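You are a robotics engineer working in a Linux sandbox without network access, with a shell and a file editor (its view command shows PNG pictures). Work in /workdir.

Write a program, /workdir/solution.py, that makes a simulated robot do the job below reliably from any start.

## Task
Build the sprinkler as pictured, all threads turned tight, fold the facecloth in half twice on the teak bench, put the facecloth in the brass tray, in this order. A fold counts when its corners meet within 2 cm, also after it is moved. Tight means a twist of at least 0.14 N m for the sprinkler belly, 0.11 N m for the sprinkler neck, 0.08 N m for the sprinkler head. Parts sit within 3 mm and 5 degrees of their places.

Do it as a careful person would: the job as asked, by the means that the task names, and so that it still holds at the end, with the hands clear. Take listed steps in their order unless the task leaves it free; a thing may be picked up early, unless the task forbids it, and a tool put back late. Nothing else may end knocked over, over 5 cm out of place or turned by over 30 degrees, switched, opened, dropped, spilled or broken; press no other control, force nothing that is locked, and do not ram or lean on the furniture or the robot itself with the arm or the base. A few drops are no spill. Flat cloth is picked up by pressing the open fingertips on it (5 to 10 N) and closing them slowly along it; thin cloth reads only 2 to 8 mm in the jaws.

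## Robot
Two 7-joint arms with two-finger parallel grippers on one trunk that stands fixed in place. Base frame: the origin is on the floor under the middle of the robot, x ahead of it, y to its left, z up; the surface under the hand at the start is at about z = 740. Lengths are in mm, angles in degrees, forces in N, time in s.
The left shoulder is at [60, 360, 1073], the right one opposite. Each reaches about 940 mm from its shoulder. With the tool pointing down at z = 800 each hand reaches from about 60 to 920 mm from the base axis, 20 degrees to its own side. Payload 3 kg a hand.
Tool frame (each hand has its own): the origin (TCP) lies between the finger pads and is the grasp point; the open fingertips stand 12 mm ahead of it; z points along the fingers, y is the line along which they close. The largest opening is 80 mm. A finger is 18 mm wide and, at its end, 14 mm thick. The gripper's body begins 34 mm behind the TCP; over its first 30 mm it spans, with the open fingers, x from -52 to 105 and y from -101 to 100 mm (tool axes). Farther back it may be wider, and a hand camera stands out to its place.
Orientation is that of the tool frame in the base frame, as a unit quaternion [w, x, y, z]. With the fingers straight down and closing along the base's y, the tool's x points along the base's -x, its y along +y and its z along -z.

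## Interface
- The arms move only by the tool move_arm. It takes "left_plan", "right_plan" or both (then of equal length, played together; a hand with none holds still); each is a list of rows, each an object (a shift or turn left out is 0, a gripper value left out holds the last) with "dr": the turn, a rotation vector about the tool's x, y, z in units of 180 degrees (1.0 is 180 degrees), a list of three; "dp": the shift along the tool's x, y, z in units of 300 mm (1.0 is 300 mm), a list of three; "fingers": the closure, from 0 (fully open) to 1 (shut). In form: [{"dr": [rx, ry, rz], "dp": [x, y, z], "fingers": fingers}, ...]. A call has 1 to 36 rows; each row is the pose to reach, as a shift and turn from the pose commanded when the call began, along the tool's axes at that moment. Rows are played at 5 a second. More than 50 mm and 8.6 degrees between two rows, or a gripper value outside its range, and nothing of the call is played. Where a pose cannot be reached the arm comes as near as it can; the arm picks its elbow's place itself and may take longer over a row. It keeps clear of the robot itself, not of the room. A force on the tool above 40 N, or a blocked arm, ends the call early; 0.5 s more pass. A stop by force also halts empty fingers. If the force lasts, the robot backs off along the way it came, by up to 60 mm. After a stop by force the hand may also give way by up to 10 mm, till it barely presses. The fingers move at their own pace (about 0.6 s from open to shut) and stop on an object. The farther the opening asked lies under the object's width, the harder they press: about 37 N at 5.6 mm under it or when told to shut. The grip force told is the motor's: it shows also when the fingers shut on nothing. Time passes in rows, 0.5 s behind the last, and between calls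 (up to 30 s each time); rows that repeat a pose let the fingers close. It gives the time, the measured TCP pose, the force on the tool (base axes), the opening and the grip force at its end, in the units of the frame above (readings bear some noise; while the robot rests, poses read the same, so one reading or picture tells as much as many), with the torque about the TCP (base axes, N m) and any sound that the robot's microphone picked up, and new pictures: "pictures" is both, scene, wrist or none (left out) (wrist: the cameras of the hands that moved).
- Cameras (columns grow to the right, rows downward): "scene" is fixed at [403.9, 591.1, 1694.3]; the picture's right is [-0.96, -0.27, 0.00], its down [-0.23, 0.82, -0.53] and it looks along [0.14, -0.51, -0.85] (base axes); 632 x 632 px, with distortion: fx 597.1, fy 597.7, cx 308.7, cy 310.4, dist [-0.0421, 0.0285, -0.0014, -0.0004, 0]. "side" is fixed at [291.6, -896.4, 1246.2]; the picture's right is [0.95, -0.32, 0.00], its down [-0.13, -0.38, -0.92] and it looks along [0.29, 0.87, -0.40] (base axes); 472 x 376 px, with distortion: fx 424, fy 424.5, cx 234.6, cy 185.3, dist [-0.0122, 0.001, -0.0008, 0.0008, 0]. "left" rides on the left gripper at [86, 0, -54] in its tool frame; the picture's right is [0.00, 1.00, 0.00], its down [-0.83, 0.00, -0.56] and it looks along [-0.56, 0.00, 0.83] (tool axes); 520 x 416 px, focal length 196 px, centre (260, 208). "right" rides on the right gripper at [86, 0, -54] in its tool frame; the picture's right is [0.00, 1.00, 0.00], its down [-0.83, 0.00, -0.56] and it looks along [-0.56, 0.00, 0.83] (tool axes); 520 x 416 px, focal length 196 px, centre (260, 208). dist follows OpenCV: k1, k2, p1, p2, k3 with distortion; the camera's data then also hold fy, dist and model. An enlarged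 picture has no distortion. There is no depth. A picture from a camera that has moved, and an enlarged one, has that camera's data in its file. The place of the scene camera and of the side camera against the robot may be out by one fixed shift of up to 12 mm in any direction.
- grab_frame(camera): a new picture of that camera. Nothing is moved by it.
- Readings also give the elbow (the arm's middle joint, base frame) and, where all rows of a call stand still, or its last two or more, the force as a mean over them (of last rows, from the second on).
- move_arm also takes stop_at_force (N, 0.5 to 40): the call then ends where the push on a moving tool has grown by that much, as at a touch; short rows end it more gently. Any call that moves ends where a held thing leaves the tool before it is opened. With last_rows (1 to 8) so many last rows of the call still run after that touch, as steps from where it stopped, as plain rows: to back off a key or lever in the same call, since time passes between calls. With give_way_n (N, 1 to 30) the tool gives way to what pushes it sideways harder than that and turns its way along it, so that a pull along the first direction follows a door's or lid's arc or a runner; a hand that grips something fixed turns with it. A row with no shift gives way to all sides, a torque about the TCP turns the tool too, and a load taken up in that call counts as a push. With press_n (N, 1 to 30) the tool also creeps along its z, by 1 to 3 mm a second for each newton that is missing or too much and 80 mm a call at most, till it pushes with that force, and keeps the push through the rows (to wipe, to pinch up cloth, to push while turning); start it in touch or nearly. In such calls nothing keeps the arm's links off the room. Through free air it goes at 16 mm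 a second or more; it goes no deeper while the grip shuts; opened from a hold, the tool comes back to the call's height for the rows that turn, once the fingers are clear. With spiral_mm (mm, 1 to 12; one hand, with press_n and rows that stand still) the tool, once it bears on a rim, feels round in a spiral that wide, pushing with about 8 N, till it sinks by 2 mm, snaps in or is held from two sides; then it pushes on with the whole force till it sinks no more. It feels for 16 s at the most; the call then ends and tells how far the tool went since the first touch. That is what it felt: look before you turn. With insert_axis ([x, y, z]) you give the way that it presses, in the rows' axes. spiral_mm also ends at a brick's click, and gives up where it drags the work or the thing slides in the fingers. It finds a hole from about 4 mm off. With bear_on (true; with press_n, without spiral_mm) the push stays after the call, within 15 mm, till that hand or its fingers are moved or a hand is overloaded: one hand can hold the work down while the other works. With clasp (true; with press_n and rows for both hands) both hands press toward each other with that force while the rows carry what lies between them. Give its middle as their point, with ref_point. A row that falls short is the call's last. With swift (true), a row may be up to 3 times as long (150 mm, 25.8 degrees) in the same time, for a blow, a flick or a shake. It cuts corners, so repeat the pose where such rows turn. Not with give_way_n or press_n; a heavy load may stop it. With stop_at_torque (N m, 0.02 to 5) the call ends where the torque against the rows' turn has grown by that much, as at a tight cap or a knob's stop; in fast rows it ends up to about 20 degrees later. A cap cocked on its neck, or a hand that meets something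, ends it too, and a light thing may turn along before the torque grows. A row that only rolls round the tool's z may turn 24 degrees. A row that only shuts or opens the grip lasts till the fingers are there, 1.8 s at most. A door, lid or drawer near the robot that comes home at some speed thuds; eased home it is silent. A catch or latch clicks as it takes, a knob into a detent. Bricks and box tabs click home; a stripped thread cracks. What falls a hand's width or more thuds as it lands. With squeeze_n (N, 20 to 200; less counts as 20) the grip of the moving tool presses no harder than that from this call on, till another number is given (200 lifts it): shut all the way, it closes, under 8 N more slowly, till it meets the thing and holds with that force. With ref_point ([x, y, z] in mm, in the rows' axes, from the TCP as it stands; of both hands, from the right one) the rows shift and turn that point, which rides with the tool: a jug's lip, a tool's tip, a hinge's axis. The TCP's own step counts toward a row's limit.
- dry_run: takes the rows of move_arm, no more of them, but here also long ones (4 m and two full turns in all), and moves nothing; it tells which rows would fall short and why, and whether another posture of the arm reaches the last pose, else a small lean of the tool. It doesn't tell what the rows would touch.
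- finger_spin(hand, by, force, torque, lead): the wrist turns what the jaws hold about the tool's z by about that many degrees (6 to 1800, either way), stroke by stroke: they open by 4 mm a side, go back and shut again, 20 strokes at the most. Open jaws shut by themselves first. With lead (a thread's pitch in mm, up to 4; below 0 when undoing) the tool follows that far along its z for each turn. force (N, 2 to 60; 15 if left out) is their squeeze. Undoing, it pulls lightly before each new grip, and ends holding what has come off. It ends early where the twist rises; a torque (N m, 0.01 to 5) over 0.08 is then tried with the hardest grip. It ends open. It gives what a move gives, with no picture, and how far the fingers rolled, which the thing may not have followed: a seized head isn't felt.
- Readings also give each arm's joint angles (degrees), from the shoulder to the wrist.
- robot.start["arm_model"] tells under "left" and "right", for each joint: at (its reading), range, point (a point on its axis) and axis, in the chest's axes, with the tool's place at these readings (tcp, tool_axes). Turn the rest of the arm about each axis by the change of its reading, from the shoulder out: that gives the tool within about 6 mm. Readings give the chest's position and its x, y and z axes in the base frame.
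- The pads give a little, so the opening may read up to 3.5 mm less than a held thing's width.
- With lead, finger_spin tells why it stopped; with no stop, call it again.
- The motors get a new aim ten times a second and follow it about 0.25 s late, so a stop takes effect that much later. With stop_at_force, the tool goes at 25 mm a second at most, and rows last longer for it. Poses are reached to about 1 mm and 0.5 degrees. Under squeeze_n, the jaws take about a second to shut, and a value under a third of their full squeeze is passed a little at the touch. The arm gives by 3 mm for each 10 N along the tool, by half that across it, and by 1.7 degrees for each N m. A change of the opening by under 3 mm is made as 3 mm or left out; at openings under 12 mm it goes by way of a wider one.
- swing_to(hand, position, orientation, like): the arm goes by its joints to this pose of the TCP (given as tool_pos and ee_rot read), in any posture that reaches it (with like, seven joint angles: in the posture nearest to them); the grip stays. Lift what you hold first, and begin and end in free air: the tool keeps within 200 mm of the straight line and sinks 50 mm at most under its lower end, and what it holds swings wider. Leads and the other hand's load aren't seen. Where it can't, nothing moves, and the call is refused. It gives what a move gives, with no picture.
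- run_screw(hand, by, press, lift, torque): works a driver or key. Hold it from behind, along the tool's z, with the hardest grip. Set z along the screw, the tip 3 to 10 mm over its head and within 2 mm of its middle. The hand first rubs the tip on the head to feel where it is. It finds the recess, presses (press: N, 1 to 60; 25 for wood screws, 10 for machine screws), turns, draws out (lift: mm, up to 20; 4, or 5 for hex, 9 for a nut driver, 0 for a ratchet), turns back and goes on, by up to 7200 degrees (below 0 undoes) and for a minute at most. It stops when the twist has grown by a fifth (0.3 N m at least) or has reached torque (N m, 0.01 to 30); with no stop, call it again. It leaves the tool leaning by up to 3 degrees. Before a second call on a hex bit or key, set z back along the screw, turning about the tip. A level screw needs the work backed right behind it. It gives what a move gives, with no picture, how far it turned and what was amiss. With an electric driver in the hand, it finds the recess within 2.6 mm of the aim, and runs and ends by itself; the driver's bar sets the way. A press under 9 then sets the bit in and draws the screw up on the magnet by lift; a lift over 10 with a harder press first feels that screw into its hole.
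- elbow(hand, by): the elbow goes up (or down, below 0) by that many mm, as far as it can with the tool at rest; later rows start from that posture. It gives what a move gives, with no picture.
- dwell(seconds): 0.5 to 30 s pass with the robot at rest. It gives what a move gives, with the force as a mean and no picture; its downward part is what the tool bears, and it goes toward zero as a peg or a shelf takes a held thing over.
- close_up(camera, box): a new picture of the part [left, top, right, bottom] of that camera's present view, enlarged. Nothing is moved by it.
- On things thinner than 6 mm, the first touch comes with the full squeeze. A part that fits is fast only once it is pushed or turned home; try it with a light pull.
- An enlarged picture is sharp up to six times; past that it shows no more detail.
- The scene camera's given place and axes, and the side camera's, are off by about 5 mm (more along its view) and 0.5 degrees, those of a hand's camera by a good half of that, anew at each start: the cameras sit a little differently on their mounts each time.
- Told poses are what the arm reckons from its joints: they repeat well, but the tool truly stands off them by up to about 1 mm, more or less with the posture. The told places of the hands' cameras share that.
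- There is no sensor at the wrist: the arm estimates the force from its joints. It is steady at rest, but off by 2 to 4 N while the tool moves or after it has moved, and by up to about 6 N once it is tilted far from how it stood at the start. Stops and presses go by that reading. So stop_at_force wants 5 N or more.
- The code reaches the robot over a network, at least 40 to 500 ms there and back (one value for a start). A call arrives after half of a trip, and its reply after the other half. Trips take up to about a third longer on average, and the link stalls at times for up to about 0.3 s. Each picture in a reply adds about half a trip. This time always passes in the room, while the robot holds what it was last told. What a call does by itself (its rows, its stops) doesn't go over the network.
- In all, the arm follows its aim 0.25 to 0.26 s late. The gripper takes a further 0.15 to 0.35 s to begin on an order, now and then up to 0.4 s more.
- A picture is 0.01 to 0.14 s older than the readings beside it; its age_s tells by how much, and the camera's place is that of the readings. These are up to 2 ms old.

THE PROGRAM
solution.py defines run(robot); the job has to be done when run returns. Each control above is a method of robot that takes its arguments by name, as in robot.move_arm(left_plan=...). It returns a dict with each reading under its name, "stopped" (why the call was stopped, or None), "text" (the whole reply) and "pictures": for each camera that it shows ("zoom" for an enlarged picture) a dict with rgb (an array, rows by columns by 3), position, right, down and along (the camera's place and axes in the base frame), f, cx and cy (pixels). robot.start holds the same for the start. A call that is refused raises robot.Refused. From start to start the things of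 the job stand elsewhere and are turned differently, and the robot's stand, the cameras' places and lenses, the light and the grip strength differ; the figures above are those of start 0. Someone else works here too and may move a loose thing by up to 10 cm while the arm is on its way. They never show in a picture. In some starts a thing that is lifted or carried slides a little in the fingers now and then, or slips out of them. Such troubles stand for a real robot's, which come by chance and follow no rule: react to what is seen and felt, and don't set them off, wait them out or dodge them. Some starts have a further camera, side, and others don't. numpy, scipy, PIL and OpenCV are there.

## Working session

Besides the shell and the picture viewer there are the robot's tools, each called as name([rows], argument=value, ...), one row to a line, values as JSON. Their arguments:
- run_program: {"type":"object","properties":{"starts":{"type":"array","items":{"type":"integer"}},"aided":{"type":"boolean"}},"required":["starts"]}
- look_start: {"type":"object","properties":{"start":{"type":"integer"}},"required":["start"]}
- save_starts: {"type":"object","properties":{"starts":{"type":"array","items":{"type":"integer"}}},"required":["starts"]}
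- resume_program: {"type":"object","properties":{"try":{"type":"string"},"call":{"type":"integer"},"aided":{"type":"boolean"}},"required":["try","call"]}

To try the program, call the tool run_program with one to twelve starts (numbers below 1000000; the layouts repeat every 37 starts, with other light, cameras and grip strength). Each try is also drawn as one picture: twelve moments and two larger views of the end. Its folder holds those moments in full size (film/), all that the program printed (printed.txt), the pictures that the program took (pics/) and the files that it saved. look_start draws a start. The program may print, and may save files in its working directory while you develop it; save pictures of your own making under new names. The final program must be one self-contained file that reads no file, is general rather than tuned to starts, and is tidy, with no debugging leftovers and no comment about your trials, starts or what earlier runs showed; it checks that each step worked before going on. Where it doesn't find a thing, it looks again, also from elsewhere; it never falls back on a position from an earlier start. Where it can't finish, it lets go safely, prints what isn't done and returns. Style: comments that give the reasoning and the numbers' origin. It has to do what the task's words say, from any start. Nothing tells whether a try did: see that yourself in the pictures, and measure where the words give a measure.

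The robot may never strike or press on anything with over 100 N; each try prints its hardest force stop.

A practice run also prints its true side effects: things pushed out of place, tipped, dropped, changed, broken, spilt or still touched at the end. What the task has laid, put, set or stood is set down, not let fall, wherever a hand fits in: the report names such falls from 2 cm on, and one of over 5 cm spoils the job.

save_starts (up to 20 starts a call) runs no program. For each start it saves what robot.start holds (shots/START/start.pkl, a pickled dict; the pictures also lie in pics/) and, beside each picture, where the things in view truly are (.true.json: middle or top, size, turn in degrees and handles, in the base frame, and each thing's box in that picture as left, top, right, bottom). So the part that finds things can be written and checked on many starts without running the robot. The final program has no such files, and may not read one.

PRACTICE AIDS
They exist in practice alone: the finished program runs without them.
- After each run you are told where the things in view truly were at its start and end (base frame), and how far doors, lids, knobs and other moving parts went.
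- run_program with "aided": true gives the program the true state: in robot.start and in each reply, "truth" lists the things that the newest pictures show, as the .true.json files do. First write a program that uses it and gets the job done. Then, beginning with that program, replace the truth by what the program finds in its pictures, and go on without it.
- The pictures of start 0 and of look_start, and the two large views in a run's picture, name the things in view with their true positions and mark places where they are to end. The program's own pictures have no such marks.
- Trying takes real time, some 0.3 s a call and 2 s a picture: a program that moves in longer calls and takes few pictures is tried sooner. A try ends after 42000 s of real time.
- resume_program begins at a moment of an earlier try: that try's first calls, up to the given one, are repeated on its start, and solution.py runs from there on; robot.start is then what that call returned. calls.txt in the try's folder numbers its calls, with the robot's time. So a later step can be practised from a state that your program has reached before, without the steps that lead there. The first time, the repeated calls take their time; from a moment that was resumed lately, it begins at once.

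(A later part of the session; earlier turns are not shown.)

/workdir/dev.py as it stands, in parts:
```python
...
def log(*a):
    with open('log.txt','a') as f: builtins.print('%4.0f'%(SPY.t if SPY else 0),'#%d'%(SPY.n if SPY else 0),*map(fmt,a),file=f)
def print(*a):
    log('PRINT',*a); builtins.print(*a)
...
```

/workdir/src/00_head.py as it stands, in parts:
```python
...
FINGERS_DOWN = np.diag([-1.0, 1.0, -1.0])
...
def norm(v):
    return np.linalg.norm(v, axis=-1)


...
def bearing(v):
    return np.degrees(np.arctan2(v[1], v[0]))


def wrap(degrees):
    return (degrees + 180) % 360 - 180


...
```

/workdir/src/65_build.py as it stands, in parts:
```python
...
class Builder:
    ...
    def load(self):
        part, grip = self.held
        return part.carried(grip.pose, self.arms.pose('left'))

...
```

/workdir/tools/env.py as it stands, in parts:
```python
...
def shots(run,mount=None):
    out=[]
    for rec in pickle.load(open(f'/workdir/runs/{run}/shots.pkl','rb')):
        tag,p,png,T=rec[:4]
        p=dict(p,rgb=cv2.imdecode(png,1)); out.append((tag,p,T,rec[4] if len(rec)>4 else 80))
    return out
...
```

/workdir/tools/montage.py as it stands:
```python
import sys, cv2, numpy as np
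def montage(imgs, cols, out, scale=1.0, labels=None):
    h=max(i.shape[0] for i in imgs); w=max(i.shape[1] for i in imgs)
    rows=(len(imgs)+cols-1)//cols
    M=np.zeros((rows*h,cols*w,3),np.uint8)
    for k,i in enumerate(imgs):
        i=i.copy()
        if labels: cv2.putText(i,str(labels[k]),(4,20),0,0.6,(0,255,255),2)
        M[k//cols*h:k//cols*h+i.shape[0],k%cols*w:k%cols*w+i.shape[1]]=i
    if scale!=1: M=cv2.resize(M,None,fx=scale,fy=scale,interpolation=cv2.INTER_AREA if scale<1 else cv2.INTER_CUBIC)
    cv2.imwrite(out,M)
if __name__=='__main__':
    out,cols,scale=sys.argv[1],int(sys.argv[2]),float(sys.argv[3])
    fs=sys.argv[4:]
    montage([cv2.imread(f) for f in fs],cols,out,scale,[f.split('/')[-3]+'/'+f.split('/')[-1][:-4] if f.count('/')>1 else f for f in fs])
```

run_program(starts=[28,9,10,11,23,35,25,3,24,5,4,16], aided=true)

```text
start 28: the program ran to its end; ended at 547 s after 233 calls; force stops 0; side effects: face towel is still touched; picture: runs/036_start28/film.png
truly, at the start (base frame, mm): sprinkler foot middle [608.0, 149.0, 769.0], turned -88.0 degrees; sieve thimble middle [441.0, 326.0, 752.0], turned 93.0 degrees; petal collar middle [500.0, 202.0, 755.0], turned 129.0 degrees; sprinkler belly middle [706.0, 241.0, 776.0], turned -84.0 degrees; sprinkler neck middle [602.0, 255.0, 761.0], turned 78.0 degrees; sprinkler head middle [527.0, 62.0, 753.0], turned 100.0 degrees; facecloth middle [663.0, -466.0, 762.0], its own corners [[642.0, -361.0, 770.0], [731.0, -375.0, 743.0], [721.0, -416.0, 749.0], [546.0, -491.0, 748.0]], 26% lying open; teak bench top [783.0, 78.0, 740.0], turned -90.0 degrees; towel tray top [603.0, -103.0, 744.0], turned -104.0 degrees; sprinkler board middle [586.0, 211.0, 745.0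], turned -88.0 degrees; brass tray middle [603.0, -103.0, 749.0], turned -104.0 degrees; sprinkler leaflet middle [904.0, 132.0, 873.0], turned -94.0 degrees
truly, at the end (base frame, mm): sprinkler foot middle [608.0, 149.0, 769.0], turned -88.0 degrees; sieve thimble middle [441.0, 326.0, 752.0], turned 93.0 degrees; petal collar middle [500.0, 202.0, 755.0], turned 129.0 degrees; sprinkler belly middle [706.0, 241.0, 776.0], turned -84.0 degrees; sprinkler neck middle [602.0, 255.0, 761.0], turned 78.0 degrees; sprinkler head middle [527.0, 62.0, 753.0], turned 100.0 degrees; facecloth middle [576.0, -411.0, 1103.0], its own corners [[575.0, -405.0, 1308.0], [622.0, -420.0, 1079.0], [586.0, -466.0, 881.0], [619.0, -392.0, 984.0]], 10% lying open; teak bench top [783.0, 78.0, 740.0], turned -90.0 degrees; towel tray top [603.0, -103.0, 744.0], turned -104.0 degrees; brass tray middle [603.0, -103.0, 749.0], turned -104.0 degrees; sprinkler board middle [586.0, 211.0, 745.0], turned -88.0 degrees
Facecloth: the pinch missed it

start 9: the program ran to its end; ended at 306 s after 152 calls; force stops 0; side effects: none; picture: runs/036_start9/film.png
truly, at the start (base frame, mm): sprinkler foot middle [577.0, 184.0, 769.0], turned -15.0 degrees; sieve thimble middle [527.0, 280.0, 762.0], turned -18.0 degrees; petal collar middle [434.0, 223.0, 752.0], turned 155.0 degrees; sprinkler belly middle [697.0, 212.0, 776.0], turned -81.0 degrees; sprinkler neck middle [696.0, 153.0, 761.0], turned -38.0 degrees; sprinkler head middle [427.0, 300.0, 753.0], turned -108.0 degrees; facecloth middle [730.0, -378.0, 760.0], its own corners [[729.0, -265.0, 765.0], [814.0, -305.0, 743.0], [790.0, -355.0, 748.0], [614.0, -367.0, 748.0]], 28% lying open; teak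 bench top [783.0, 78.0, 740.0], turned -90.0 degrees; towel tray top [619.0, -31.0, 744.0], turned -90.0 degrees; sprinkler board middle [588.0, 207.0, 745.0], turned -90.0 degrees; brass tray middle [619.0, -31.0, 749.0], turned -90.0 degrees; sprinkler leaflet middle [941.0, 63.0, 873.0], turned -105.0 degrees
truly, at the end (base frame, mm): sprinkler foot middle [577.0, 184.0, 769.0], turned -15.0 degrees; sieve thimble middle [527.0, 280.0, 762.0], turned -18.0 degrees; petal collar middle [434.0, 223.0, 752.0], turned 155.0 degrees; sprinkler belly middle [697.0, 212.0, 776.0], turned -81.0 degrees; sprinkler neck middle [696.0, 153.0, 761.0], turned -38.0 degrees; sprinkler head middle [427.0, 300.0, 753.0], turned -108.0 degrees; facecloth middle [631.0, -31.0, 757.0], its own corners [[533.0, 41.0, 757.0], [543.0, 45.0, 769.0], [575.0, 45.0, 747.0], [549.0, 12.0, 747.0]], 27% lying open; teak bench top [783.0, 78.0, 740.0], turned -90.0 degrees; towel tray top [619.0, -31.0, 744.0], turned -90.0 degrees; brass tray middle [619.0, -31.0, 749.0], turned -90.0 degrees; sprinkler board middle [588.0, 207.0, 745.0], turned -90.0 degrees; sprinkler leaflet middle [941.0, 63.0, 873.0], turned -105.0 degrees

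start 10: the program ran to its end; ended at 687 s after 312 calls; force stops 0; side effects: face towel is still touched; picture: runs/036_start10/film.png
truly, at the start (base frame, mm): sprinkler foot middle [508.0, 195.0, 769.0], turned -90.0 degrees; sieve thimble middle [374.0, 358.0, 762.0], turned 14.0 degrees; petal collar middle [423.0, 178.0, 755.0], turned 12.0 degrees; sprinkler belly middle [605.0, 258.0, 776.0], turned 52.0 degrees; sprinkler neck middle [510.0, 294.0, 761.0], turned -36.0 degrees; sprinkler head middle [374.0, 280.0, 763.0], turned -147.0 degrees; facecloth middle [660.0, -343.0, 761.0], its own corners [[595.0, -261.0, 769.0], [679.0, -233.0, 743.0], [692.0, -277.0, 746.0], [563.0, -405.0, 745.0]], 27% lying open; teak bench top [683.0, 128.0, 740.0], turned -90.0 degrees; towel tray top [525.0, -38.0, 744.0], turned -89.0 degrees; sprinkler board middle [488.0, 257.0, 745.0], turned -90.0 degrees; brass tray middle [525.0, -38.0, 749.0], turned -89.0 degrees; sprinkler leaflet middle [797.0, 40.0, 873.0], turned -95.0 degrees
truly, at the end (base frame, mm): sprinkler foot middle [508.0, 195.0, 769.0], turned -90.0 degrees; sieve thimble middle [374.0, 358.0, 762.0], turned 14.0 degrees; petal collar middle [423.0, 178.0, 755.0], turned 12.0 degrees; sprinkler belly middle [605.0, 258.0, 776.0], turned 52.0 degrees; sprinkler neck middle [510.0, 294.0, 761.0], turned -36.0 degrees; sprinkler head middle [374.0, 280.0, 763.0], turned -147.0 degrees; facecloth middle [497.0, -354.0, 1123.0], its own corners [[470.0, -375.0, 907.0], [491.0, -311.0, 941.0], [406.0, -366.0, 1282.0], [568.0, -372.0, 1188.0]], 11% lying open; teak bench top [683.0, 128.0, 740.0], turned -90.0 degrees; towel tray top [525.0, -38.0, 744.0], turned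 -89.0 degrees; brass tray middle [525.0, -38.0, 749.0], turned -89.0 degrees; sprinkler leaflet middle [801.0, 48.0, 873.0], turned -95.0 degrees; sprinkler board middle [488.0, 257.0, 745.0], turned -90.0 degrees
Facecloth: no corner stood out to be caught
Facecloth: no corner stood out to be caught
Facecloth: it did not hang by one corner

start 11: the program ran to its end; ended at 368 s after 152 calls; force stops 0; side effects: none; picture: runs/036_start11/film.png
truly, at the start (base frame, mm): sprinkler foot middle [416.0, 247.0, 769.0], turned 89.0 degrees; sieve thimble middle [275.0, 377.0, 749.0], turned 77.0 degrees; petal collar middle [345.0, 300.0, 755.0], turned 78.0 degrees; sprinkler belly middle [560.0, 372.0, 776.0], turned 62.0 degrees; sprinkler neck middle [486.0, 349.0, 761.0], turned 49.0 degrees; sprinkler head middle [248.0, 256.0, 753.0], turned -29.0 degrees; facecloth middle [504.0, -325.0, 761.0], its own corners [[499.0, -218.0, 770.0], [587.0, -252.0, 743.0], [562.0, -296.0, 749.0], [380.0, -331.0, 747.0]], 26% lying open; teak bench top [633.0, 178.0, 740.0], turned -90.0 degrees; towel tray top [452.0, -3.0, 744.0], turned -86.0 degrees; sprinkler board middle [438.0, 307.0, 745.0], turned -90.0 degrees; sprinkler leaflet middle [791.0, 184.0, 873.0], turned -91.0 degrees; brass tray middle [452.0, -3.0, 749.0], turned -86.0 degrees
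truly, at the end (base frame, mm): sprinkler foot middle [416.0, 247.0, 769.0], turned 89.0 degrees; petal collar middle [345.0, 300.0, 755.0], turned 78.0 degrees; sprinkler belly middle [560.0, 372.0, 776.0], turned 62.0 degrees; sprinkler neck middle [486.0, 349.0, 761.0], turned 49.0 degrees; sprinkler head middle [248.0, 256.0, 753.0], turned -29.0 degrees; facecloth middle [469.0, -2.0, 756.0], its own corners [[352.0, 55.0, 747.0], [361.0, 58.0, 755.0], [412.0, 78.0, 747.0], [401.0, 73.0, 748.0]], 29% lying open; teak bench top [633.0, 178.0, 740.0], turned -90.0 degrees; towel tray top [452.0, -3.0, 744.0], turned -86.0 degrees; brass tray middle [452.0, -3.0, 749.0], turned -86.0 degrees; sprinkler board middle [438.0, 307.0, 745.0], turned -90.0 degrees; sprinkler leaflet middle [791.0, 184.0, 873.0], turned -91.0 degrees

start 23: the program ran to its end; ended at 580 s after 315 calls; force stops 0; side effects: face towel is still touched; picture: runs/036_start23/film.png
truly, at the start (base frame, mm): sprinkler foot middle [429.0, 280.0, 769.0], turned 86.0 degrees; sieve thimble middle [283.0, 267.0, 749.0], turned -78.0 degrees; petal collar middle [375.0, 349.0, 755.0], turned -92.0 degrees; sprinkler belly middle [530.0, 311.0, 776.0], turned -92.0 degrees; sprinkler neck middle [407.0, 398.0, 761.0], turned -53.0 degrees; sprinkler head middle [310.0, 507.0, 753.0], turned -9.0 degrees; facecloth middle [564.0, -273.0, 761.0], its own corners [[520.0, -177.0, 775.0], [616.0, -169.0, 743.0], [592.0, -229.0, 766.0], [452.0, -315.0, 747.0]], 29% lying open; teak bench top [633.0, 228.0, 740.0], turned -90.0 degrees; towel tray top [411.0, 95.0, 744.0], turned -89.0 degrees; sprinkler board middle [445.0, 356.0, 745.0], turned -89.0 degrees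; brass tray middle [411.0, 95.0, 749.0], turned -89.0 degrees; sprinkler leaflet middle [757.0, 225.0, 873.0], turned -90.0 degrees
truly, at the end (base frame, mm): sprinkler foot middle [429.0, 280.0, 769.0], turned 86.0 degrees; sieve thimble middle [283.0, 267.0, 749.0], turned -78.0 degrees; petal collar middle [375.0, 349.0, 755.0], turned -92.0 degrees; sprinkler belly middle [530.0, 311.0, 776.0], turned -92.0 degrees; sprinkler neck middle [407.0, 398.0, 761.0], turned -53.0 degrees; sprinkler head middle [310.0, 507.0, 753.0], turned -9.0 degrees; facecloth middle [430.0, -244.0, 1122.0], its own corners [[400.0, -286.0, 1207.0], [401.0, -323.0, 1264.0], [470.0, -259.0, 926.0], [386.0, -254.0, 914.0]], 13% lying open; teak bench top [633.0, 228.0, 740.0], turned -90.0 degrees; towel tray top [411.0, 95.0, 744.0], turned -89.0 degrees; brass tray middle [411.0, 95.0, 749.0], turned -89.0 degrees; sprinkler leaflet middle [757.0, 225.0, 873.0], turned -90.0 degrees; sprinkler board middle [445.0, 356.0, 745.0], turned -89.0 degrees
Facecloth: stopped in row 4 (right hand): the held thing left the tool; the commanded pose is now the measured one
Facecloth: the pinch missed it
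Facecloth: no corner stood out to be caught

start 35: the program ran to its end; ended at 335 s after 142 calls; force stops 0; side effects: none; picture: runs/036_start35/film.png
truly, at the start (base frame, mm): sprinkler foot middle [517.0, 328.0, 769.0], turned 78.0 degrees; sieve thimble middle [376.0, 404.0, 749.0], turned -92.0 degrees; petal collar middle [401.0, 474.0, 751.0], turned 124.0 degrees; sprinkler belly middle [641.0, 440.0, 776.0], turned 64.0 degrees; sprinkler neck middle [656.0, 350.0, 761.0], turned 32.0 degrees; sprinkler head middle [542.0, 511.0, 753.0], turned -156.0 degrees; facecloth middle [706.0, -310.0, 762.0], its own corners [[689.0, -210.0, 770.0], [774.0, -217.0, 743.0], [768.0, -267.0, 745.0], [584.0, -333.0, 749.0]], 27% lying open; teak bench top [733.0, 228.0, 740.0], turned -90.0 degrees; towel tray top [529.0, 85.0, 744.0], turned -83.0 degrees; sprinkler board middle [538.0, 357.0, 745.0], turned -90.0 degrees; brass tray middle [529.0, 85.0, 749.0], turned -83.0 degrees; sprinkler leaflet middle [846.0, 201.0, 873.0], turned -85.0 degrees
truly, at the end (base frame, mm): sprinkler foot middle [517.0, 328.0, 769.0], turned 78.0 degrees; sieve thimble middle [376.0, 404.0, 749.0], turned -92.0 degrees; petal collar middle [401.0, 474.0, 751.0], turned 124.0 degrees; sprinkler belly middle [641.0, 440.0, 776.0], turned 64.0 degrees; sprinkler neck middle [656.0, 350.0, 761.0], turned 32.0 degrees; sprinkler head middle [542.0, 511.0, 753.0], turned -156.0 degrees; facecloth middle [524.0, 73.0, 759.0], its own corners [[426.0, 124.0, 747.0], [439.0, 145.0, 757.0], [438.0, 140.0, 747.0], [442.0, 111.0, 752.0]], 26% lying open; teak bench top [733.0, 228.0, 740.0], turned -90.0 degrees; towel tray top [529.0, 85.0, 744.0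], turned -83.0 degrees; brass tray middle [529.0, 85.0, 749.0], turned -83.0 degrees; sprinkler board middle [538.0, 357.0, 745.0], turned -90.0 degrees; sprinkler leaflet middle [846.0, 201.0, 873.0], turned -85.0 degrees

start 25: the program ran to its end; ended at 730 s after 323 calls; force stops 0; side effects: face towel is still touched; picture: runs/036_start25/film.png
truly, at the start (base frame, mm): sprinkler foot middle [484.0, 198.0, 769.0], turned -126.0 degrees; sieve thimble middle [329.0, 326.0, 762.0], turned -64.0 degrees; petal collar middle [319.0, 159.0, 755.0], turned 60.0 degrees; sprinkler belly middle [508.0, 325.0, 786.0], turned -86.0 degrees; sprinkler neck middle [432.0, 328.0, 761.0], turned -98.0 degrees; sprinkler head middle [343.0, 236.0, 763.0], turned -142.0 degrees; facecloth middle [603.0, -352.0, 760.0], its own corners [[580.0, -253.0, 772.0], [670.0, -261.0, 743.0], [661.0, -296.0, 749.0], [484.0, -370.0, 751.0]], 28% lying open; teak bench top [633.0, 128.0, 740.0], turned -90.0 degrees; towel tray top [448.0, -40.0, 744.0], turned -74.0 degrees; sprinkler leaflet middle [780.0, 196.0, 873.0], turned -76.0 degrees; sprinkler board middle [412.0, 263.0, 745.0], turned -86.0 degrees; brass tray middle [448.0, -40.0, 749.0], turned -74.0 degrees
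truly, at the end (base frame, mm): sprinkler foot middle [484.0, 198.0, 769.0], turned -126.0 degrees; sieve thimble middle [329.0, 326.0, 762.0], turned -64.0 degrees; petal collar middle [319.0, 159.0, 755.0], turned 60.0 degrees; sprinkler belly middle [508.0, 325.0, 786.0], turned -86.0 degrees; sprinkler neck middle [432.0, 328.0, 761.0], turned -98.0 degrees; sprinkler head middle [343.0, 236.0, 763.0], turned -142.0 degrees; facecloth middle [422.0, -345.0, 1115.0], its own corners [[501.0, -375.0, 1157.0], [434.0, -361.0, 1282.0], [368.0, -293.0, 956.0], [454.0, -337.0, 892.0]], 13% lying open; teak bench top [633.0, 128.0, 740.0], turned -90.0 degrees; towel tray top [448.0, -40.0, 744.0], turned -74.0 degrees; brass tray middle [448.0, -40.0, 749.0], turned -74.0 degrees; sprinkler board middle [412.0, 263.0, 745.0], turned -86.0 degrees
Facecloth: it did not hang by one corner
Facecloth: it did not hang by one corner

start 3: the program ran to its end; ended at 311 s after 145 calls; force stops 0; side effects: none; picture: runs/036_start3/film.png
truly, at the start (base frame, mm): sprinkler foot middle [574.0, 222.0, 769.0], turned 83.0 degrees; sieve thimble middle [436.0, 353.0, 762.0], turned -24.0 degrees; petal collar middle [395.0, 175.0, 751.0], turned -55.0 degrees; sprinkler belly middle [660.0, 301.0, 776.0], turned -102.0 degrees; sprinkler neck middle [514.0, 320.0, 761.0], turned -154.0 degrees; sprinkler head middle [405.0, 266.0, 763.0], turned -143.0 degrees; facecloth middle [720.0, -393.0, 761.0], its own corners [[650.0, -307.0, 765.0], [737.0, -280.0, 743.0], [749.0, -327.0, 748.0], [624.0, -464.0, 745.0]], 27% lying open; teak bench top [733.0, 128.0, 740.0], turned -90.0 degrees; towel tray top [544.0, -35.0, 744.0], turned -72.0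 degrees; sprinkler board middle [550.0, 270.0, 745.0], turned -89.0 degrees; brass tray middle [544.0, -35.0, 749.0], turned -72.0 degrees; sprinkler leaflet middle [862.0, 198.0, 873.0], turned -86.0 degrees
truly, at the end (base frame, mm): sprinkler foot middle [574.0, 222.0, 769.0], turned 83.0 degrees; sieve thimble middle [436.0, 353.0, 762.0], turned -24.0 degrees; petal collar middle [395.0, 175.0, 751.0], turned -55.0 degrees; sprinkler belly middle [660.0, 301.0, 776.0], turned -102.0 degrees; sprinkler neck middle [514.0, 320.0, 761.0], turned -154.0 degrees; sprinkler head middle [405.0, 266.0, 763.0], turned -143.0 degrees; facecloth middle [529.0, -45.0, 759.0], its own corners [[418.0, -12.0, 748.0], [424.0, -10.0, 765.0], [430.0, -2.0, 747.0], [441.0, -22.0, 752.0]], 25% lying open; teak bench top [733.0, 128.0, 740.0], turned -90.0 degrees; towel tray top [544.0, -35.0, 744.0], turned -72.0 degrees; brass tray middle [544.0, -35.0, 749.0], turned -72.0 degrees; sprinkler board middle [550.0, 270.0, 745.0], turned -89.0 degrees; sprinkler leaflet middle [862.0, 198.0, 873.0], turned -86.0 degrees

start 24: the program ran to its end; ended at 596 s after 325 calls; force stops 0; side effects: face towel is still touched; picture: runs/036_start24/film.png
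truly, at the start (base frame, mm): sprinkler foot middle [603.0, 161.0, 769.0], turned -86.0 degrees; sieve thimble middle [473.0, 315.0, 762.0], turned 81.0 degrees; petal collar middle [520.0, 194.0, 755.0], turned -91.0 degrees; sprinkler belly middle [699.0, 233.0, 776.0], turned 47.0 degrees; sprinkler neck middle [575.0, 251.0, 761.0], turned 111.0 degrees; sprinkler head middle [452.0, 208.0, 763.0], turned 163.0 degrees; facecloth middle [718.0, -418.0, 760.0], its own corners [[652.0, -339.0, 772.0], [733.0, -302.0, 743.0], [764.0, -351.0, 743.0], [622.0, -501.0, 749.0]], 29% lying open; teak bench top [783.0, 78.0, 740.0], turned -90.0 degrees; towel tray top [585.0, -97.0, 744.0], turned -110.0 degrees; sprinkler board middle [579.0, 222.0, 745.0], turned -86.0 degrees; sprinkler leaflet middle [929.0, 87.0, 873.0], turned -89.0 degrees; brass tray middle [585.0, -97.0, 749.0], turned -110.0 degrees
truly, at the end (base frame, mm): sprinkler foot middle [603.0, 161.0, 769.0], turned -86.0 degrees; sieve thimble middle [473.0, 315.0, 762.0], turned 81.0 degrees; petal collar middle [520.0, 194.0, 755.0], turned -91.0 degrees; sprinkler belly middle [699.0, 233.0, 776.0], turned 47.0 degrees; sprinkler neck middle [575.0, 251.0, 761.0], turned 111.0 degrees; sprinkler head middle [452.0, 208.0, 763.0], turned 163.0 degrees; facecloth middle [581.0, -400.0, 1087.0], its own corners [[539.0, -412.0, 963.0], [623.0, -398.0, 855.0], [655.0, -431.0, 1094.0], [590.0, -399.0, 1306.0]], 14% lying open; teak bench top [783.0, 78.0, 740.0], turned -90.0 degrees; towel tray top [585.0, -97.0, 744.0], turned -110.0 degrees; brass tray middle [585.0, -97.0, 749.0], turned -110.0 degrees
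Facecloth: no corner stood out to be caught
Facecloth: no corner stood out to be caught
Facecloth: no corner stood out to be caught

start 5: the program ran to its end; ended at 317 s after 151 calls; force stops 0; side effects: none; picture: runs/036_start5/film.png
truly, at the start (base frame, mm): sprinkler foot middle [505.0, 362.0, 769.0], turned -36.0 degrees; sieve thimble middle [390.0, 397.0, 762.0], turned -58.0 degrees; petal collar middle [365.0, 320.0, 755.0], turned 34.0 degrees; sprinkler belly middle [569.0, 269.0, 776.0], turned 14.0 degrees; sprinkler neck middle [384.0, 253.0, 761.0], turned 13.0 degrees; sprinkler head middle [302.0, 299.0, 763.0], turned -170.0 degrees; facecloth middle [597.0, -373.0, 760.0], its own corners [[558.0, -281.0, 775.0], [651.0, -269.0, 743.0], [641.0, -330.0, 765.0], [481.0, -411.0, 747.0]], 30% lying open; teak bench top [633.0, 178.0, 740.0], turned -90.0 degrees; towel tray top [452.0, 57.0, 744.0], turned -87.0 degrees; sprinkler leaflet middle [764.0, 133.0, 873.0], turned -81.0 degrees; sprinkler board middle [438.0, 307.0, 745.0], turned -90.0 degrees; brass tray middle [452.0, 57.0, 749.0], turned -87.0 degrees
truly, at the end (base frame, mm): sprinkler foot middle [505.0, 362.0, 769.0], turned -36.0 degrees; sieve thimble middle [390.0, 397.0, 762.0], turned -58.0 degrees; petal collar middle [365.0, 320.0, 755.0], turned 34.0 degrees; sprinkler belly middle [569.0, 269.0, 776.0], turned 14.0 degrees; sprinkler neck middle [384.0, 253.0, 761.0], turned 13.0 degrees; sprinkler head middle [302.0, 299.0, 763.0], turned -170.0 degrees; facecloth middle [481.0, 58.0, 760.0], its own corners [[374.0, 112.0, 750.0], [381.0, 113.0, 757.0], [421.0, 122.0, 747.0], [408.0, 109.0, 747.0]], 26% lying open; teak bench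 top [633.0, 178.0, 740.0], turned -90.0 degrees; towel tray top [452.0, 57.0, 744.0], turned -87.0 degrees; brass tray middle [452.0, 57.0, 749.0], turned -87.0 degrees; sprinkler board middle [438.0, 307.0, 745.0], turned -90.0 degrees; sprinkler leaflet middle [764.0, 133.0, 873.0], turned -81.0 degrees

start 4: the program ran to its end; ended at 467 s after 218 calls; force stops 0; side effects: face towel is still touched; picture: runs/036_start4/film.png
truly, at the start (base frame, mm): sprinkler foot middle [492.0, 117.0, 769.0], turned -73.0 degrees; sieve thimble middle [352.0, 147.0, 752.0], turned -178.0 degrees; petal collar middle [316.0, 86.0, 745.0], turned -83.0 degrees; sprinkler belly middle [499.0, 199.0, 776.0], turned -107.0 degrees; sprinkler neck middle [566.0, 136.0, 761.0], turned 146.0 degrees; sprinkler head middle [383.0, 317.0, 755.0], turned 179.0 degrees; facecloth middle [583.0, -523.0, 760.0], its own corners [[561.0, -424.0, 773.0], [649.0, -425.0, 743.0], [645.0, -484.0, 747.0], [464.0, -555.0, 746.0]], 29% lying open; teak bench top [683.0, 28.0, 740.0], turned -90.0 degrees; towel tray top [462.0, -83.0, 744.0], turned -91.0 degrees; sprinkler board middle [509.0, 153.0, 745.0], turned -89.0 degrees; brass tray middle [462.0, -83.0, 749.0], turned -91.0 degrees; sprinkler leaflet middle [817.0, 83.0, 873.0], turned -84.0 degrees
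truly, at the end (base frame, mm): sprinkler foot middle [492.0, 117.0, 769.0], turned -73.0 degrees; sieve thimble middle [352.0, 147.0, 752.0], turned -178.0 degrees; petal collar middle [316.0, 86.0, 745.0], turned -83.0 degrees; sprinkler belly middle [499.0, 199.0, 776.0], turned -107.0 degrees; sprinkler neck middle [566.0, 136.0, 761.0], turned 146.0 degrees; sprinkler head middle [383.0, 317.0, 755.0], turned 179.0 degrees; facecloth middle [481.0, -459.0, 1090.0], its own corners [[542.0, -406.0, 970.0], [490.0, -458.0, 858.0], [414.0, -478.0, 1114.0], [493.0, -456.0, 1311.0]], 14% lying open; teak bench top [683.0, 28.0, 740.0], turned -90.0 degrees; towel tray top [462.0, -83.0, 744.0], turned -91.0 degrees; brass tray middle [462.0, -83.0, 749.0], turned -91.0 degrees; sprinkler board middle [509.0, 153.0, 745.0], turned -89.0 degrees

start 16: the program ran to its end; ended at 325 s after 145 calls; force stops 0; side effects: none; picture: runs/036_start16/film.png
truly, at the start (base frame, mm): sprinkler foot middle [445.0, 194.0, 769.0], turned -90.0 degrees; sieve thimble middle [354.0, 310.0, 762.0], turned -123.0 degrees; petal collar middle [349.0, 164.0, 755.0], turned -148.0 degrees; sprinkler belly middle [471.0, 320.0, 776.0], turned 66.0 degrees; sprinkler neck middle [515.0, 213.0, 765.0], turned -154.0 degrees; sprinkler head middle [278.0, 408.0, 753.0], turned 52.0 degrees; facecloth middle [566.0, -425.0, 760.0], its own corners [[510.0, -325.0, 763.0], [603.0, -316.0, 743.0], [597.0, -358.0, 751.0], [468.0, -459.0, 743.0]], 28% lying open; teak bench top [633.0, 128.0, 740.0], turned -90.0 degrees; towel tray top [457.0, -3.0, 744.0], turned -95.0 degrees; sprinkler leaflet middle [772.0, 159.0, 873.0], turned -100.0 degrees;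 brass tray middle [457.0, -3.0, 749.0], turned -95.0 degrees; sprinkler board middle [424.0, 256.0, 745.0], turned -90.0 degrees
truly, at the end (base frame, mm): sprinkler foot middle [445.0, 194.0, 769.0], turned -90.0 degrees; sieve thimble middle [354.0, 310.0, 762.0], turned -123.0 degrees; petal collar middle [349.0, 164.0, 755.0], turned -148.0 degrees; sprinkler belly middle [471.0, 320.0, 776.0], turned 66.0 degrees; sprinkler neck middle [515.0, 213.0, 765.0], turned -154.0 degrees; sprinkler head middle [278.0, 408.0, 753.0], turned 52.0 degrees; facecloth middle [445.0, -11.0, 758.0], its own corners [[337.0, 45.0, 752.0], [354.0, 48.0, 764.0], [399.0, 69.0, 747.0], [343.0, 54.0, 747.0]], 27% lying open; teak bench top [633.0, 128.0, 740.0], turned -90.0 degrees; towel tray top [457.0, -3.0, 744.0], turned -95.0 degrees; brass tray middle [457.0, -3.0, 749.0], turned -95.0 degrees; sprinkler board middle [424.0, 256.0, 745.0], turned -90.0 degrees; sprinkler leaflet middle [772.0, 159.0, 873.0], turned -100.0 degrees
```

```bash
cd /workdir && cat > tools/carrylog.py <<'EOF'
import sys,re,glob,numpy as np
def arr(t):
    return np.array([[float(x) if x not in('','-') else 0 for x in c.split(' ')] for c in re.findall(r'\[([^\[\]]+)\]',t)])
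def rel(C):
    d=C[:,:2]-C[:,:2].mean(0); m=max(np.linalg.norm(a-b) for a in C[:,:2] for b in C[:,:2])
    return ' '.join('%d,%d'%tuple(x) for x in d.round())+' z'+','.join('%d'%z for z in C[:,2])+' =%d'%m
for d in sorted(glob.glob(f'/workdir/runs/{sys.argv[1]}_start*')):
    print('==',d.split('start')[1]); line=''; phase=0
    for l in open(d+'/log.txt'):
        if 'RESTART' in l: break
        if ' V ' in l: line='  V'+l.split(' V ')[1][1:9]
        elif 'pinched right' in l and line: line+=' w'+l.split()[-2]
        elif 'T lifted' in l: line+=' | hang '+','.join('%d'%z for z in arr(l.split('e1')[0])[:,2])
        elif 'T piece' in l:
            C=arr(l.split('e1')[0])
            if np.ptp(C[:,0])>300: print('  strip',(C[0]-C[1])[:2],(C[3]-C[2])[:2])
            else: print(line or '  pad',l.split()[1],rel(C),'at',C[:,:2].mean(0).round()); line=''
        elif 'PRINT' in l: print('  ',l.strip()[:100])
EOF
python tools/carrylog.py 036
```

```text
== 10
  strip [-11.   3.] [-3. 11.]
  pad #102 -10,1 -1,5 7,-9 3,4 z16,29,3,9 =19 at [13.  4.]
  V76 30 9  w17 | hang 86,103,90,90 #119 -20,16 -19,4 23,-16 16,-3 z5,16,3,9 =53 at [60. 12.]
  V60 22 12 w10 | hang 53,75,48,57 #136 -15,12 1,-2 18,-14 -5,4 z14,24,3,6 =42 at [22. 10.]
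  V60 22 7  w8.9 | hang 53,74,68,61 #155 -19,14 -1,-2 19,-14 2,2 z14,27,7,12 =46 at [13. 16.]
== 11
  strip [-7. -8.] [-4.  3.]
  pad #95 -14,5 2,9 6,-6 4,-7 z18,24,3,8 =22 at [10.  9.]
  V60 22 12 w9.1 | hang 65,93,67,68 #112 -19,6 4,5 12,-6 4,-6 z14,23,3,8 =33 at [42.  3.]
  V60 22 7  w10.4 | hang 47,74,79,78 #129 -30,12 -18,14 32,-15 17,-11 z3,12,3,4 =67 at [49.  6.]
  V76 30 9  w12 | hang 71,91,106,106 #150 -30,9 -21,7 31,-10 20,-6 z7,15,7,8 =63 at [40. -2.]
== 16
  strip [-14.  -9.] [-5. -2.]
  pad #90 -6,-4 2,7 4,-1 0,-3 z13,30,3,8 =13 at [ 8. 11.]
  V76 30 9  w15.6 | hang 90,110,80,87 #107 -12,-4 -13,0 19,5 6,-1 z3,21,3,3 =32 at [56. -3.]
  V60 22 12 w13.2 | hang 72,91,72,64 #124 -10,4 1,4 15,-5 -7,-3 z10,28,3,3 =26 at [ 30. -16.]
  V60 22 7  w13.4 | hang 42,66,66,43 #143 -20,10 -4,6 40,-18 -16,2 z12,24,7,7 =66 at [-18.  22.]
== 23
  strip [-4.  9.] [ -5. -18.]
  pad #115 -12,0 0,3 8,-4 5,2 z8,19,3,8 =20 at [10.  4.]
  V60 22 7  w11.6 | hang 66,90,62,71 #132 -11,1 5,-11 2,-13 4,23 z4,16,3,8 =36 at [28. 24.]
  V76 30 9  w17.4 | hang 83,99,77,82 #149 -2,-2 -26,-8 19,-6 10,14 z3,3,3,5 =45 at [52. 16.]
  V60 22 12 w14.2 | hang 53,73,56,54 #170 -14,-1 -1,-15 19,-2 -4,19 z8,18,7,7 =34 at [12. 13.]
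== 24
  strip [-10.  -9.] [-3.  4.]
  pad #90 -8,0 1,4 4,-2 2,-4 z18,25,3,9 =12 at [10. 10.]
  V76 30 9  w18.8 | hang 79,99,81,82 #107 -20,7 -18,0 26,-5 12,-3 z3,7,3,4 =47 at [68.  8.]
  V60 22 12 w10.8 | hang 30,55,24,29 #124 -13,10 5,0 14,-6 -6,-3 z12,21,3,3 =31 at [ 2. -1.]
  V60 22 7  w15.2 | hang 41,63,48,55 #143 -24,14 -10,2 22,-8 11,-10 z8,18,7,11 =50 at [-10.   4.]
== 25
  strip [-11.  16.] [0. 1.]
  pad #114 -7,-3 4,1 1,1 1,1 z17,26,3,11 =11 at [6. 4.]
  V60 22 12 w9.2 | hang 64,86,58,64 #131 -10,6 8,-2 4,-2 -2,-2 z17,24,3,10 =20 at [30. 12.]
  V60 22 7  w8.9 | hang 53,76,57,56 #148 -18,8 0,5 28,-10 -10,-2 z11,24,3,5 =50 at [24. -5.]
  V76 30 9  w10.6 | hang 80,98,86,78 #167 -11,9 -9,2 26,-8 -6,-3 z15,26,7,9 =40 at [33.  3.]
== 28
  strip [-10.   3.] [-4. -1.]
  pad #90 -6,-6 1,4 3,2 1,1 z14,27,3,9 =12 at [10.  6.]
  V60 22 12 w9.5 | hang 68,90,63,66 #107 -16,6 2,4 14,-8 0,-2 z14,25,3,7 =32 at [44.  6.]
  V60 22 7  w9.7 | hang 58,83,70,71 #124 -25,4 -8,-2 26,-2 7,0 z3,13,3,3 =51 at [ 40. -10.]
  V76 30 9  w12.7 | hang 80,99,87,102 #144 -38,1 -26,-9 36,5 28,2 z7,14,7,7 =74 at [53.  7.]
== 3
  strip [-9.  4.] [-2.  5.]
  pad #90 -6,-5 2,2 3,2 1,0 z15,28,3,9 =11 at [10.  6.]
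  V60 22 7  w12.7 | hang 61,81,49,57 #107 -12,4 -4,10 16,-8 1,-8 z11,26,3,6 =30 at [35.  8.]
  V76 30 9  w14.3 | hang 82,102,87,82 #124 -18,4 -16,4 23,-6 12,-2 z5,16,3,6 =42 at [60.  4.]
  V60 22 12 w17.1 | hang 48,65,39,50 #143 -10,-2 -3,-2 5,-8 9,14 z8,25,7,12 =24 at [-15.  14.]
== 35
  strip [-12.   6.] [-5.  3.]
  pad #87 -9,4 -1,-1 7,-1 2,-1 z10,23,3,9 =16 at [11.  7.]
  V76 30 9  w16.3 | hang 85,106,89,91 #104 -16,11 -22,3 24,-7 14,-7 z3,14,3,7 =48 at [68. 13.]
  V60 22 12 w9.6 | hang 45,68,40,44 #121 -10,7 7,-10 9,-2 -5,5 z7,20,3,4 =24 at [6. 6.]
  V60 22 7  w10.1 | hang 63,86,62,65 #140 -10,4 4,-14 2,-10 4,20 z7,17,7,12 =34 at [12. 18.]
== 4
  strip [-8.  7.] [-4.  3.]
  pad #92 -9,-1 0,6 7,-3 2,-2 z16,27,3,8 =16 at [10.  1.]
  V60 22 7  w9.6 | hang 70,94,70,71 #109 -18,13 1,4 19,-12 -2,-4 z10,25,3,3 =44 at [43.  4.]
  V76 30 9  w12.8 | hang 84,104,92,93 #126 -10,10 -26,12 25,-11 12,-11 z5,10,3,4 =55 at [61.  8.]
  V60 22 12 w11.6 | hang 62,78,80,77 #145 -24,14 -17,4 26,-11 16,-7 z9,20,7,10 =55 at [9. 1.]
== 5
  strip [-10.   4.] [-4. -3.]
  pad #96 -10,-8 1,1 7,5 3,1 z13,27,3,8 =21 at [11.  6.]
  V60 22 12 w10.9 | hang 73,97,70,77 #113 -14,-5 -12,-7 18,0 9,12 z6,20,3,7 =32 at [54. 13.]
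  V60 22 7  w11.8 | hang 58,79,58,59 #130 -10,-3 2,-2 11,-2 -2,8 z9,24,3,5 =21 at [28.  5.]
  V76 30 9  w14.8 | hang 82,95,96,90 #149 -22,1 -15,0 25,-7 11,5 z10,17,7,7 =47 at [41. 14.]
== 9
  strip [-10.   3.] [-3.  2.]
  pad #96 -11,-4 1,2 7,2 2,2 z12,27,3,9 =18 at [10.  4.]
  V60 22 7  w9.9 | hang 74,98,71,74 #114 -23,3 -8,-6 19,-4 12,6 z14,26,3,3 =42 at [46.  3.]
  V76 30 9  w14.2 | hang 81,106,74,67 #131 -27,-7 -7,-16 21,3 12,19 z13,31,3,3 =49 at [50.  4.]
  V60 22 12 w12.2 | hang 69,83,73,66 #150 -17,-5 -7,-9 25,-9 -1,24 z17,29,7,7 =42 at [26.  6.]
```

```bash
cd /workdir && for s in 28 10 23 25 24 4; do echo == $s; sed -n '/RESTART/,$p' runs/036_start$s/log.txt | grep -vE "pressed|unwound|short|RESTART" | cut -c6-120; done
```

```text
== 28
#155   pinched right 31 w 3.8 33.7
#160   unfolded 291
#167   heap 7823 [545 -419.5 740] 192 0.9
#169   corner [547.5 -418.5 740] 198 0.98
#173   pinched right 15.7 w 0 27
#173 PRINT Facecloth: the pinch missed it
#182   pinched right 26.5 w 4.6 34.2
#187   unfolded 217.5
#194   heap 19489 [429.5 -376 740] 198 0.91
#196   corner [436.5 -363 740] 192 0.9
#200   pinched right 17.3 w 6.8 11.8
#205   length 468
#232   hang 10 [141 65 -360.2] 366 2.3
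#233 HUNG [[575 -405 1308] [623 -419 1079] [590 -462 881] [617 -389 984]] open 0.1 top 1329
== 10
#166   pinched right 30.9 w 4.8 9.4
#171   unfolded 294
#178   heap 11197 [436 -278 740] 126 0.9
#180   corner [438.5 -278.5 740] 126 0.97
#184   pinched right 18.2 w 5.9 11.2
#189   length 463.5
#228   hang 14 [-39 89 -381.8] 392 1.6
#228 PRINT Facecloth: no corner stood out to be caught
#238   heap 15530 [413.5 -335 740] 144 0.92
#240   corner [419 -332.5 740] 141 0.99
#244   pinched right 15.5 w 3.7 41.9
#249   length 454.5
#288   hang 14 [-6 92 -381.1] 392 1.7
#288 PRINT Facecloth: no corner stood out to be caught
#297   heap 13195 [452.5 -408.5 740] 180 0.87
#299   corner [456.5 -394 740] 174 0.85
#303   pinched right 21.1 w 6.7 12.4
#312   length 403.5
#312 PRINT Facecloth: it did not hang by one corner
== 23
#181   pinched right 31.1 w 4.6 21.1
#186   unfolded 288
#193   heap 14404 [431 -215.5 740] 198 0.92
#195   corner [430.5 -213 740] 195 0.99
#199   pinched right 15.6 w 4.1 5.7
#204   length 475
#232    ! [stopped in row 4 (right hand): the held thing left the tool; the commanded pose is now the measured one]
#232 PRINT Facecloth: stopped in row 4 (right hand): the held thing left the tool; the commanded pose is now the me
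#238   heap 9947 [467 -164.5 740] 42 0.98
#240   corner [469.5 -168 740] 39 0.72
#244   pinched right 17.6 w 0 16
#244 PRINT Facecloth: the pinch missed it
#253   pinched right 33 w 2.9 20.8
#258   unfolded 424.5
#265   heap 13427 [486.5 -383.5 740] 246 0.89
#267   corner [477 -372 740] 240 0.87
#271   pinched right 17.4 w 6.7 13.2
#276   length 424.5
#315   hang 14 [-150 107 -377.1] 392 2.7
#315 PRINT Facecloth: no corner stood out to be caught
== 25
#180    ! [stopped in row 3 (right hand): the held thing left the tool; the commanded pose is now the measured one]
#181   pinched right 29.7 w 3.6 34.6
#186   unfolded 343.5
#193   heap 13645 [503 -245 740] 114 0.93
#195   corner [505.5 -244 740] 114 0.98
#199   pinched right 17.8 w 5.9 14.8
#208   length 378
#208 PRINT Facecloth: it did not hang by one corner
#222   pinched right 26 w 13.2 35.2
#227   unfolded 315
#234   heap 14113 [471.5 -335 740] 120 0.91
#236   corner [477 -332.5 740] 120 0.97
#240   pinched right 19.5 w 6.3 13.1
#249   length 408
#249 PRINT Facecloth: it did not hang by one corner
#264   pinched right 22 w 3.6 35.2
#269   unfolded 339
#278   heap 12937 [368 -447.5 740] 222 0.61
#280   corner [355.5 -433 740] 225 0.79
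#284   pinched right 16.9 w 5 34.5
#289   length 436.5
#322   hang 12 [171 95 -361.7] 374 2.7
#323 HUNG [[502 -375 1157] [434 -361 1282] [367 -294 956] [455 -338 892]] open 0.14 top 1340
== 24
#154   pinched right 32.5 w 4.8 7.4
#159   unfolded 315
#166   heap 12760 [533 -376 740] 174 0.95
#168   corner [534 -373.5 740] 174 0.98
#172   pinched right 15.6 w 6 4.4
#177   length 465
#213   hang 13 [-153 98 -377.5] 390 2.6
#213 PRINT Facecloth: no corner stood out to be caught
#220   heap 15123 [530 -443.5 740] 252 0.95
#222   corner [528 -441 740] 249 0.99
#226   pinched right 15.6 w 4 25.3
#235   length 421.5
#268   hang 12 [174 92 -381.1] 392 2.8
#268 PRINT Facecloth: no corner stood out to be caught
#272    ! [left hand out of reach, approached as far as the arm can: row 1]
#278   heap 14998 [533 -392.5 740] 162 0.94
#280   corner [535.5 -388.5 740] 159 0.98
#284   pinched right 15.4 w 4 25.2
#289   length 450
#325   hang 13 [-162 86 -361.9] 372 3.3
#325 PRINT Facecloth: no corner stood out to be caught
== 4
#158   pinched right 32 w 5.2 8.8
#163   unfolded 300
#170   heap 11257 [451 -412.5 740] 204 0.92
#172   corner [449 -407 740] 198 0.98
#176   pinched right 17.7 w 3.6 40
#181   length 463.5
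#217   hang 13 [117 74 -346.2] 354 2.5
#218 HUNG [[542 -402 970] [492 -457 858] [414 -471 1114] [493 -456 1311]] open 0.13 top 1329
```

```bash
cd /workdir && cat > /tmp/h.py <<'EOF'
exec(open('/workdir/tools/env.py').read())
import re
def hangs(run):
    for d in sorted(glob.glob(f'/workdir/runs/{run}_start*')):
        sh=pickle.load(open(d+'/shots.pkl','rb')); mv=pickle.load(open(d+'/moves.pkl','rb'))[1]
        for l in open(d+'/log.txt'):
            m=re.search(r'#(\d+)\s+hang (\d+) (.*)',l)
            if not m: continue
            n=int(m[1]); T=[s for s in sh if s[0]<=n][-1][2]; r=[x for x in mv if x[0]<=n][-1][3]
            P=np.array(r['right_tool_pos']); w,x,y,z=r['right_ee_rot']; yaw=(Rotation.from_quat([x,y,z,w])*Rotation.from_matrix(FINGERS_DOWN)).as_euler('ZYX',degrees=True)[0]
            C=np.array(T['facecloth']['own_corners'],float)-P; k=norm(C).argmin(); o=[k,k^3,k^1,k^2]
            print(d.split('start')[1],n,'k',k,' '.join('%s(%d r%d z%d R%d)'%(t,wrap(bearing(C[j])-yaw),norm(C[j,:2]),C[j,2],norm(C[j])) for t,j in zip('PLSD',o)),'| found',m[3])
hangs(sys.argv[1])
EOF
python /tmp/h.py 036
```

```text
10 39 k 1 P(111 r7 z-25 R26) L(75 r97 z-361 R374) S(-122 r60 z-243 R250) D(-93 r46 z-474 R476) | found [69 98 -358.9] 372 3.6
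10 228 k 3 P(47 r14 z-23 R27) L(59 r57 z-371 R375) S(-121 r63 z-241 R249) D(-128 r29 z-471 R472) | found [-39 89 -381.8] 392 1.6
10 288 k 1 P(103 r8 z-23 R24) L(-134 r42 z-356 R359) S(165 r39 z-244 R247) D(51 r49 z-470 R473) | found [-6 92 -381.1] 392 1.7
11 42 k 1 P(118 r10 z-25 R27) L(81 r94 z-363 R375) S(-129 r70 z-242 R252) D(-91 r48 z-474 R477) | found [81 92 -362.5] 374 3.9
16 42 k 1 P(111 r9 z-23 R25) L(73 r102 z-357 R371) S(-123 r57 z-245 R251) D(-98 r42 z-475 R477) | found [78 95 -359.7] 372 4
23 63 k 1 P(110 r7 z-24 R25) L(-98 r68 z-359 R366) S(108 r80 z-235 R249) D(53 r19 z-476 R477) | found [-78 74 -362.5] 370 2.8
23 315 k 1 P(-26 r74 z-66 R99) L(86 r36 z-404 R405) S(-49 r43 z-123 R130) D(-94 r48 z-416 R419) | found [-150 107 -377.1] 392 2.7
24 42 k 1 P(106 r7 z-23 R24) L(86 r91 z-352 R363) S(54 r72 z-223 R234) D(-94 r49 z-475 R477) | found [87 89 -353] 364 3.4
24 213 k 3 P(126 r10 z-24 R26) L(118 r60 z-367 R372) S(-96 r68 z-233 R243) D(-64 r4 z-478 R478) | found [-153 98 -377.5] 390 2.6
24 268 k 1 P(118 r10 z-21 R23) L(-121 r49 z-372 R375) S(75 r53 z-236 R242) D(171 r11 z-473 R473) | found [174 92 -381.1] 392 2.8
24 325 k 3 P(122 r9 z-24 R25) L(-103 r45 z-367 R369) S(49 r76 z-236 R247) D(81 r40 z-474 R475) | found [-162 86 -361.9] 372 3.3
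25 45 k 1 P(103 r9 z-24 R25) L(97 r93 z-356 R368) S(68 r73 z-228 R239) D(-80 r47 z-476 R478) | found [105 86 -355.8] 366 2.8
25 322 k 1 P(-41 r3 z-47 R47) L(-170 r88 z-373 R383) S(38 r68 z-172 R185) D(92 r29 z-437 R438) | found [171 95 -361.7] 374 2.7
28 42 k 1 P(102 r8 z-23 R24) L(69 r110 z-349 R366) S(53 r49 z-229 R234) D(-81 r59 z-473 R476) | found [72 107 -350] 366 4
28 232 k 0 P(-178 r9 z-22 R24) L(29 r37 z-346 R348) S(-11 r39 z-251 R254) D(-80 r62 z-449 R454) | found [141 65 -360.2] 366 2.3
3 42 k 1 P(118 r8 z-24 R26) L(75 r91 z-360 R372) S(-126 r61 z-243 R251) D(-104 r56 z-472 R476) | found [72 95 -359.7] 372 4.2
35 39 k 1 P(115 r8 z-25 R26) L(61 r102 z-361 R375) S(-141 r71 z-240 R250) D(-116 r57 z-471 R474) | found [63 101 -362.2] 376 4.4
4 39 k 1 P(102 r7 z-25 R26) L(55 r110 z-358 R374) S(-142 r60 z-245 R252) D(-98 r54 z-469 R472) | found [57 107 -358.4] 374 4.5
4 217 k 3 P(76 r8 z-19 R21) L(117 r81 z-360 R369) S(-107 r69 z-215 R226) D(69 r14 z-472 R472) | found [117 74 -346.2] 354 2.5
5 48 k 1 P(136 r10 z-28 R30) L(107 r89 z-362 R373) S(72 r80 z-230 R244) D(-84 r58 z-475 R479) | found [108 89 -361.2] 372 4
9 48 k 1 P(115 r9 z-24 R26) L(110 r90 z-358 R369) S(81 r71 z-230 R240) D(-69 r49 z-477 R479) | found [114 89 -357.1] 368 4.4
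```

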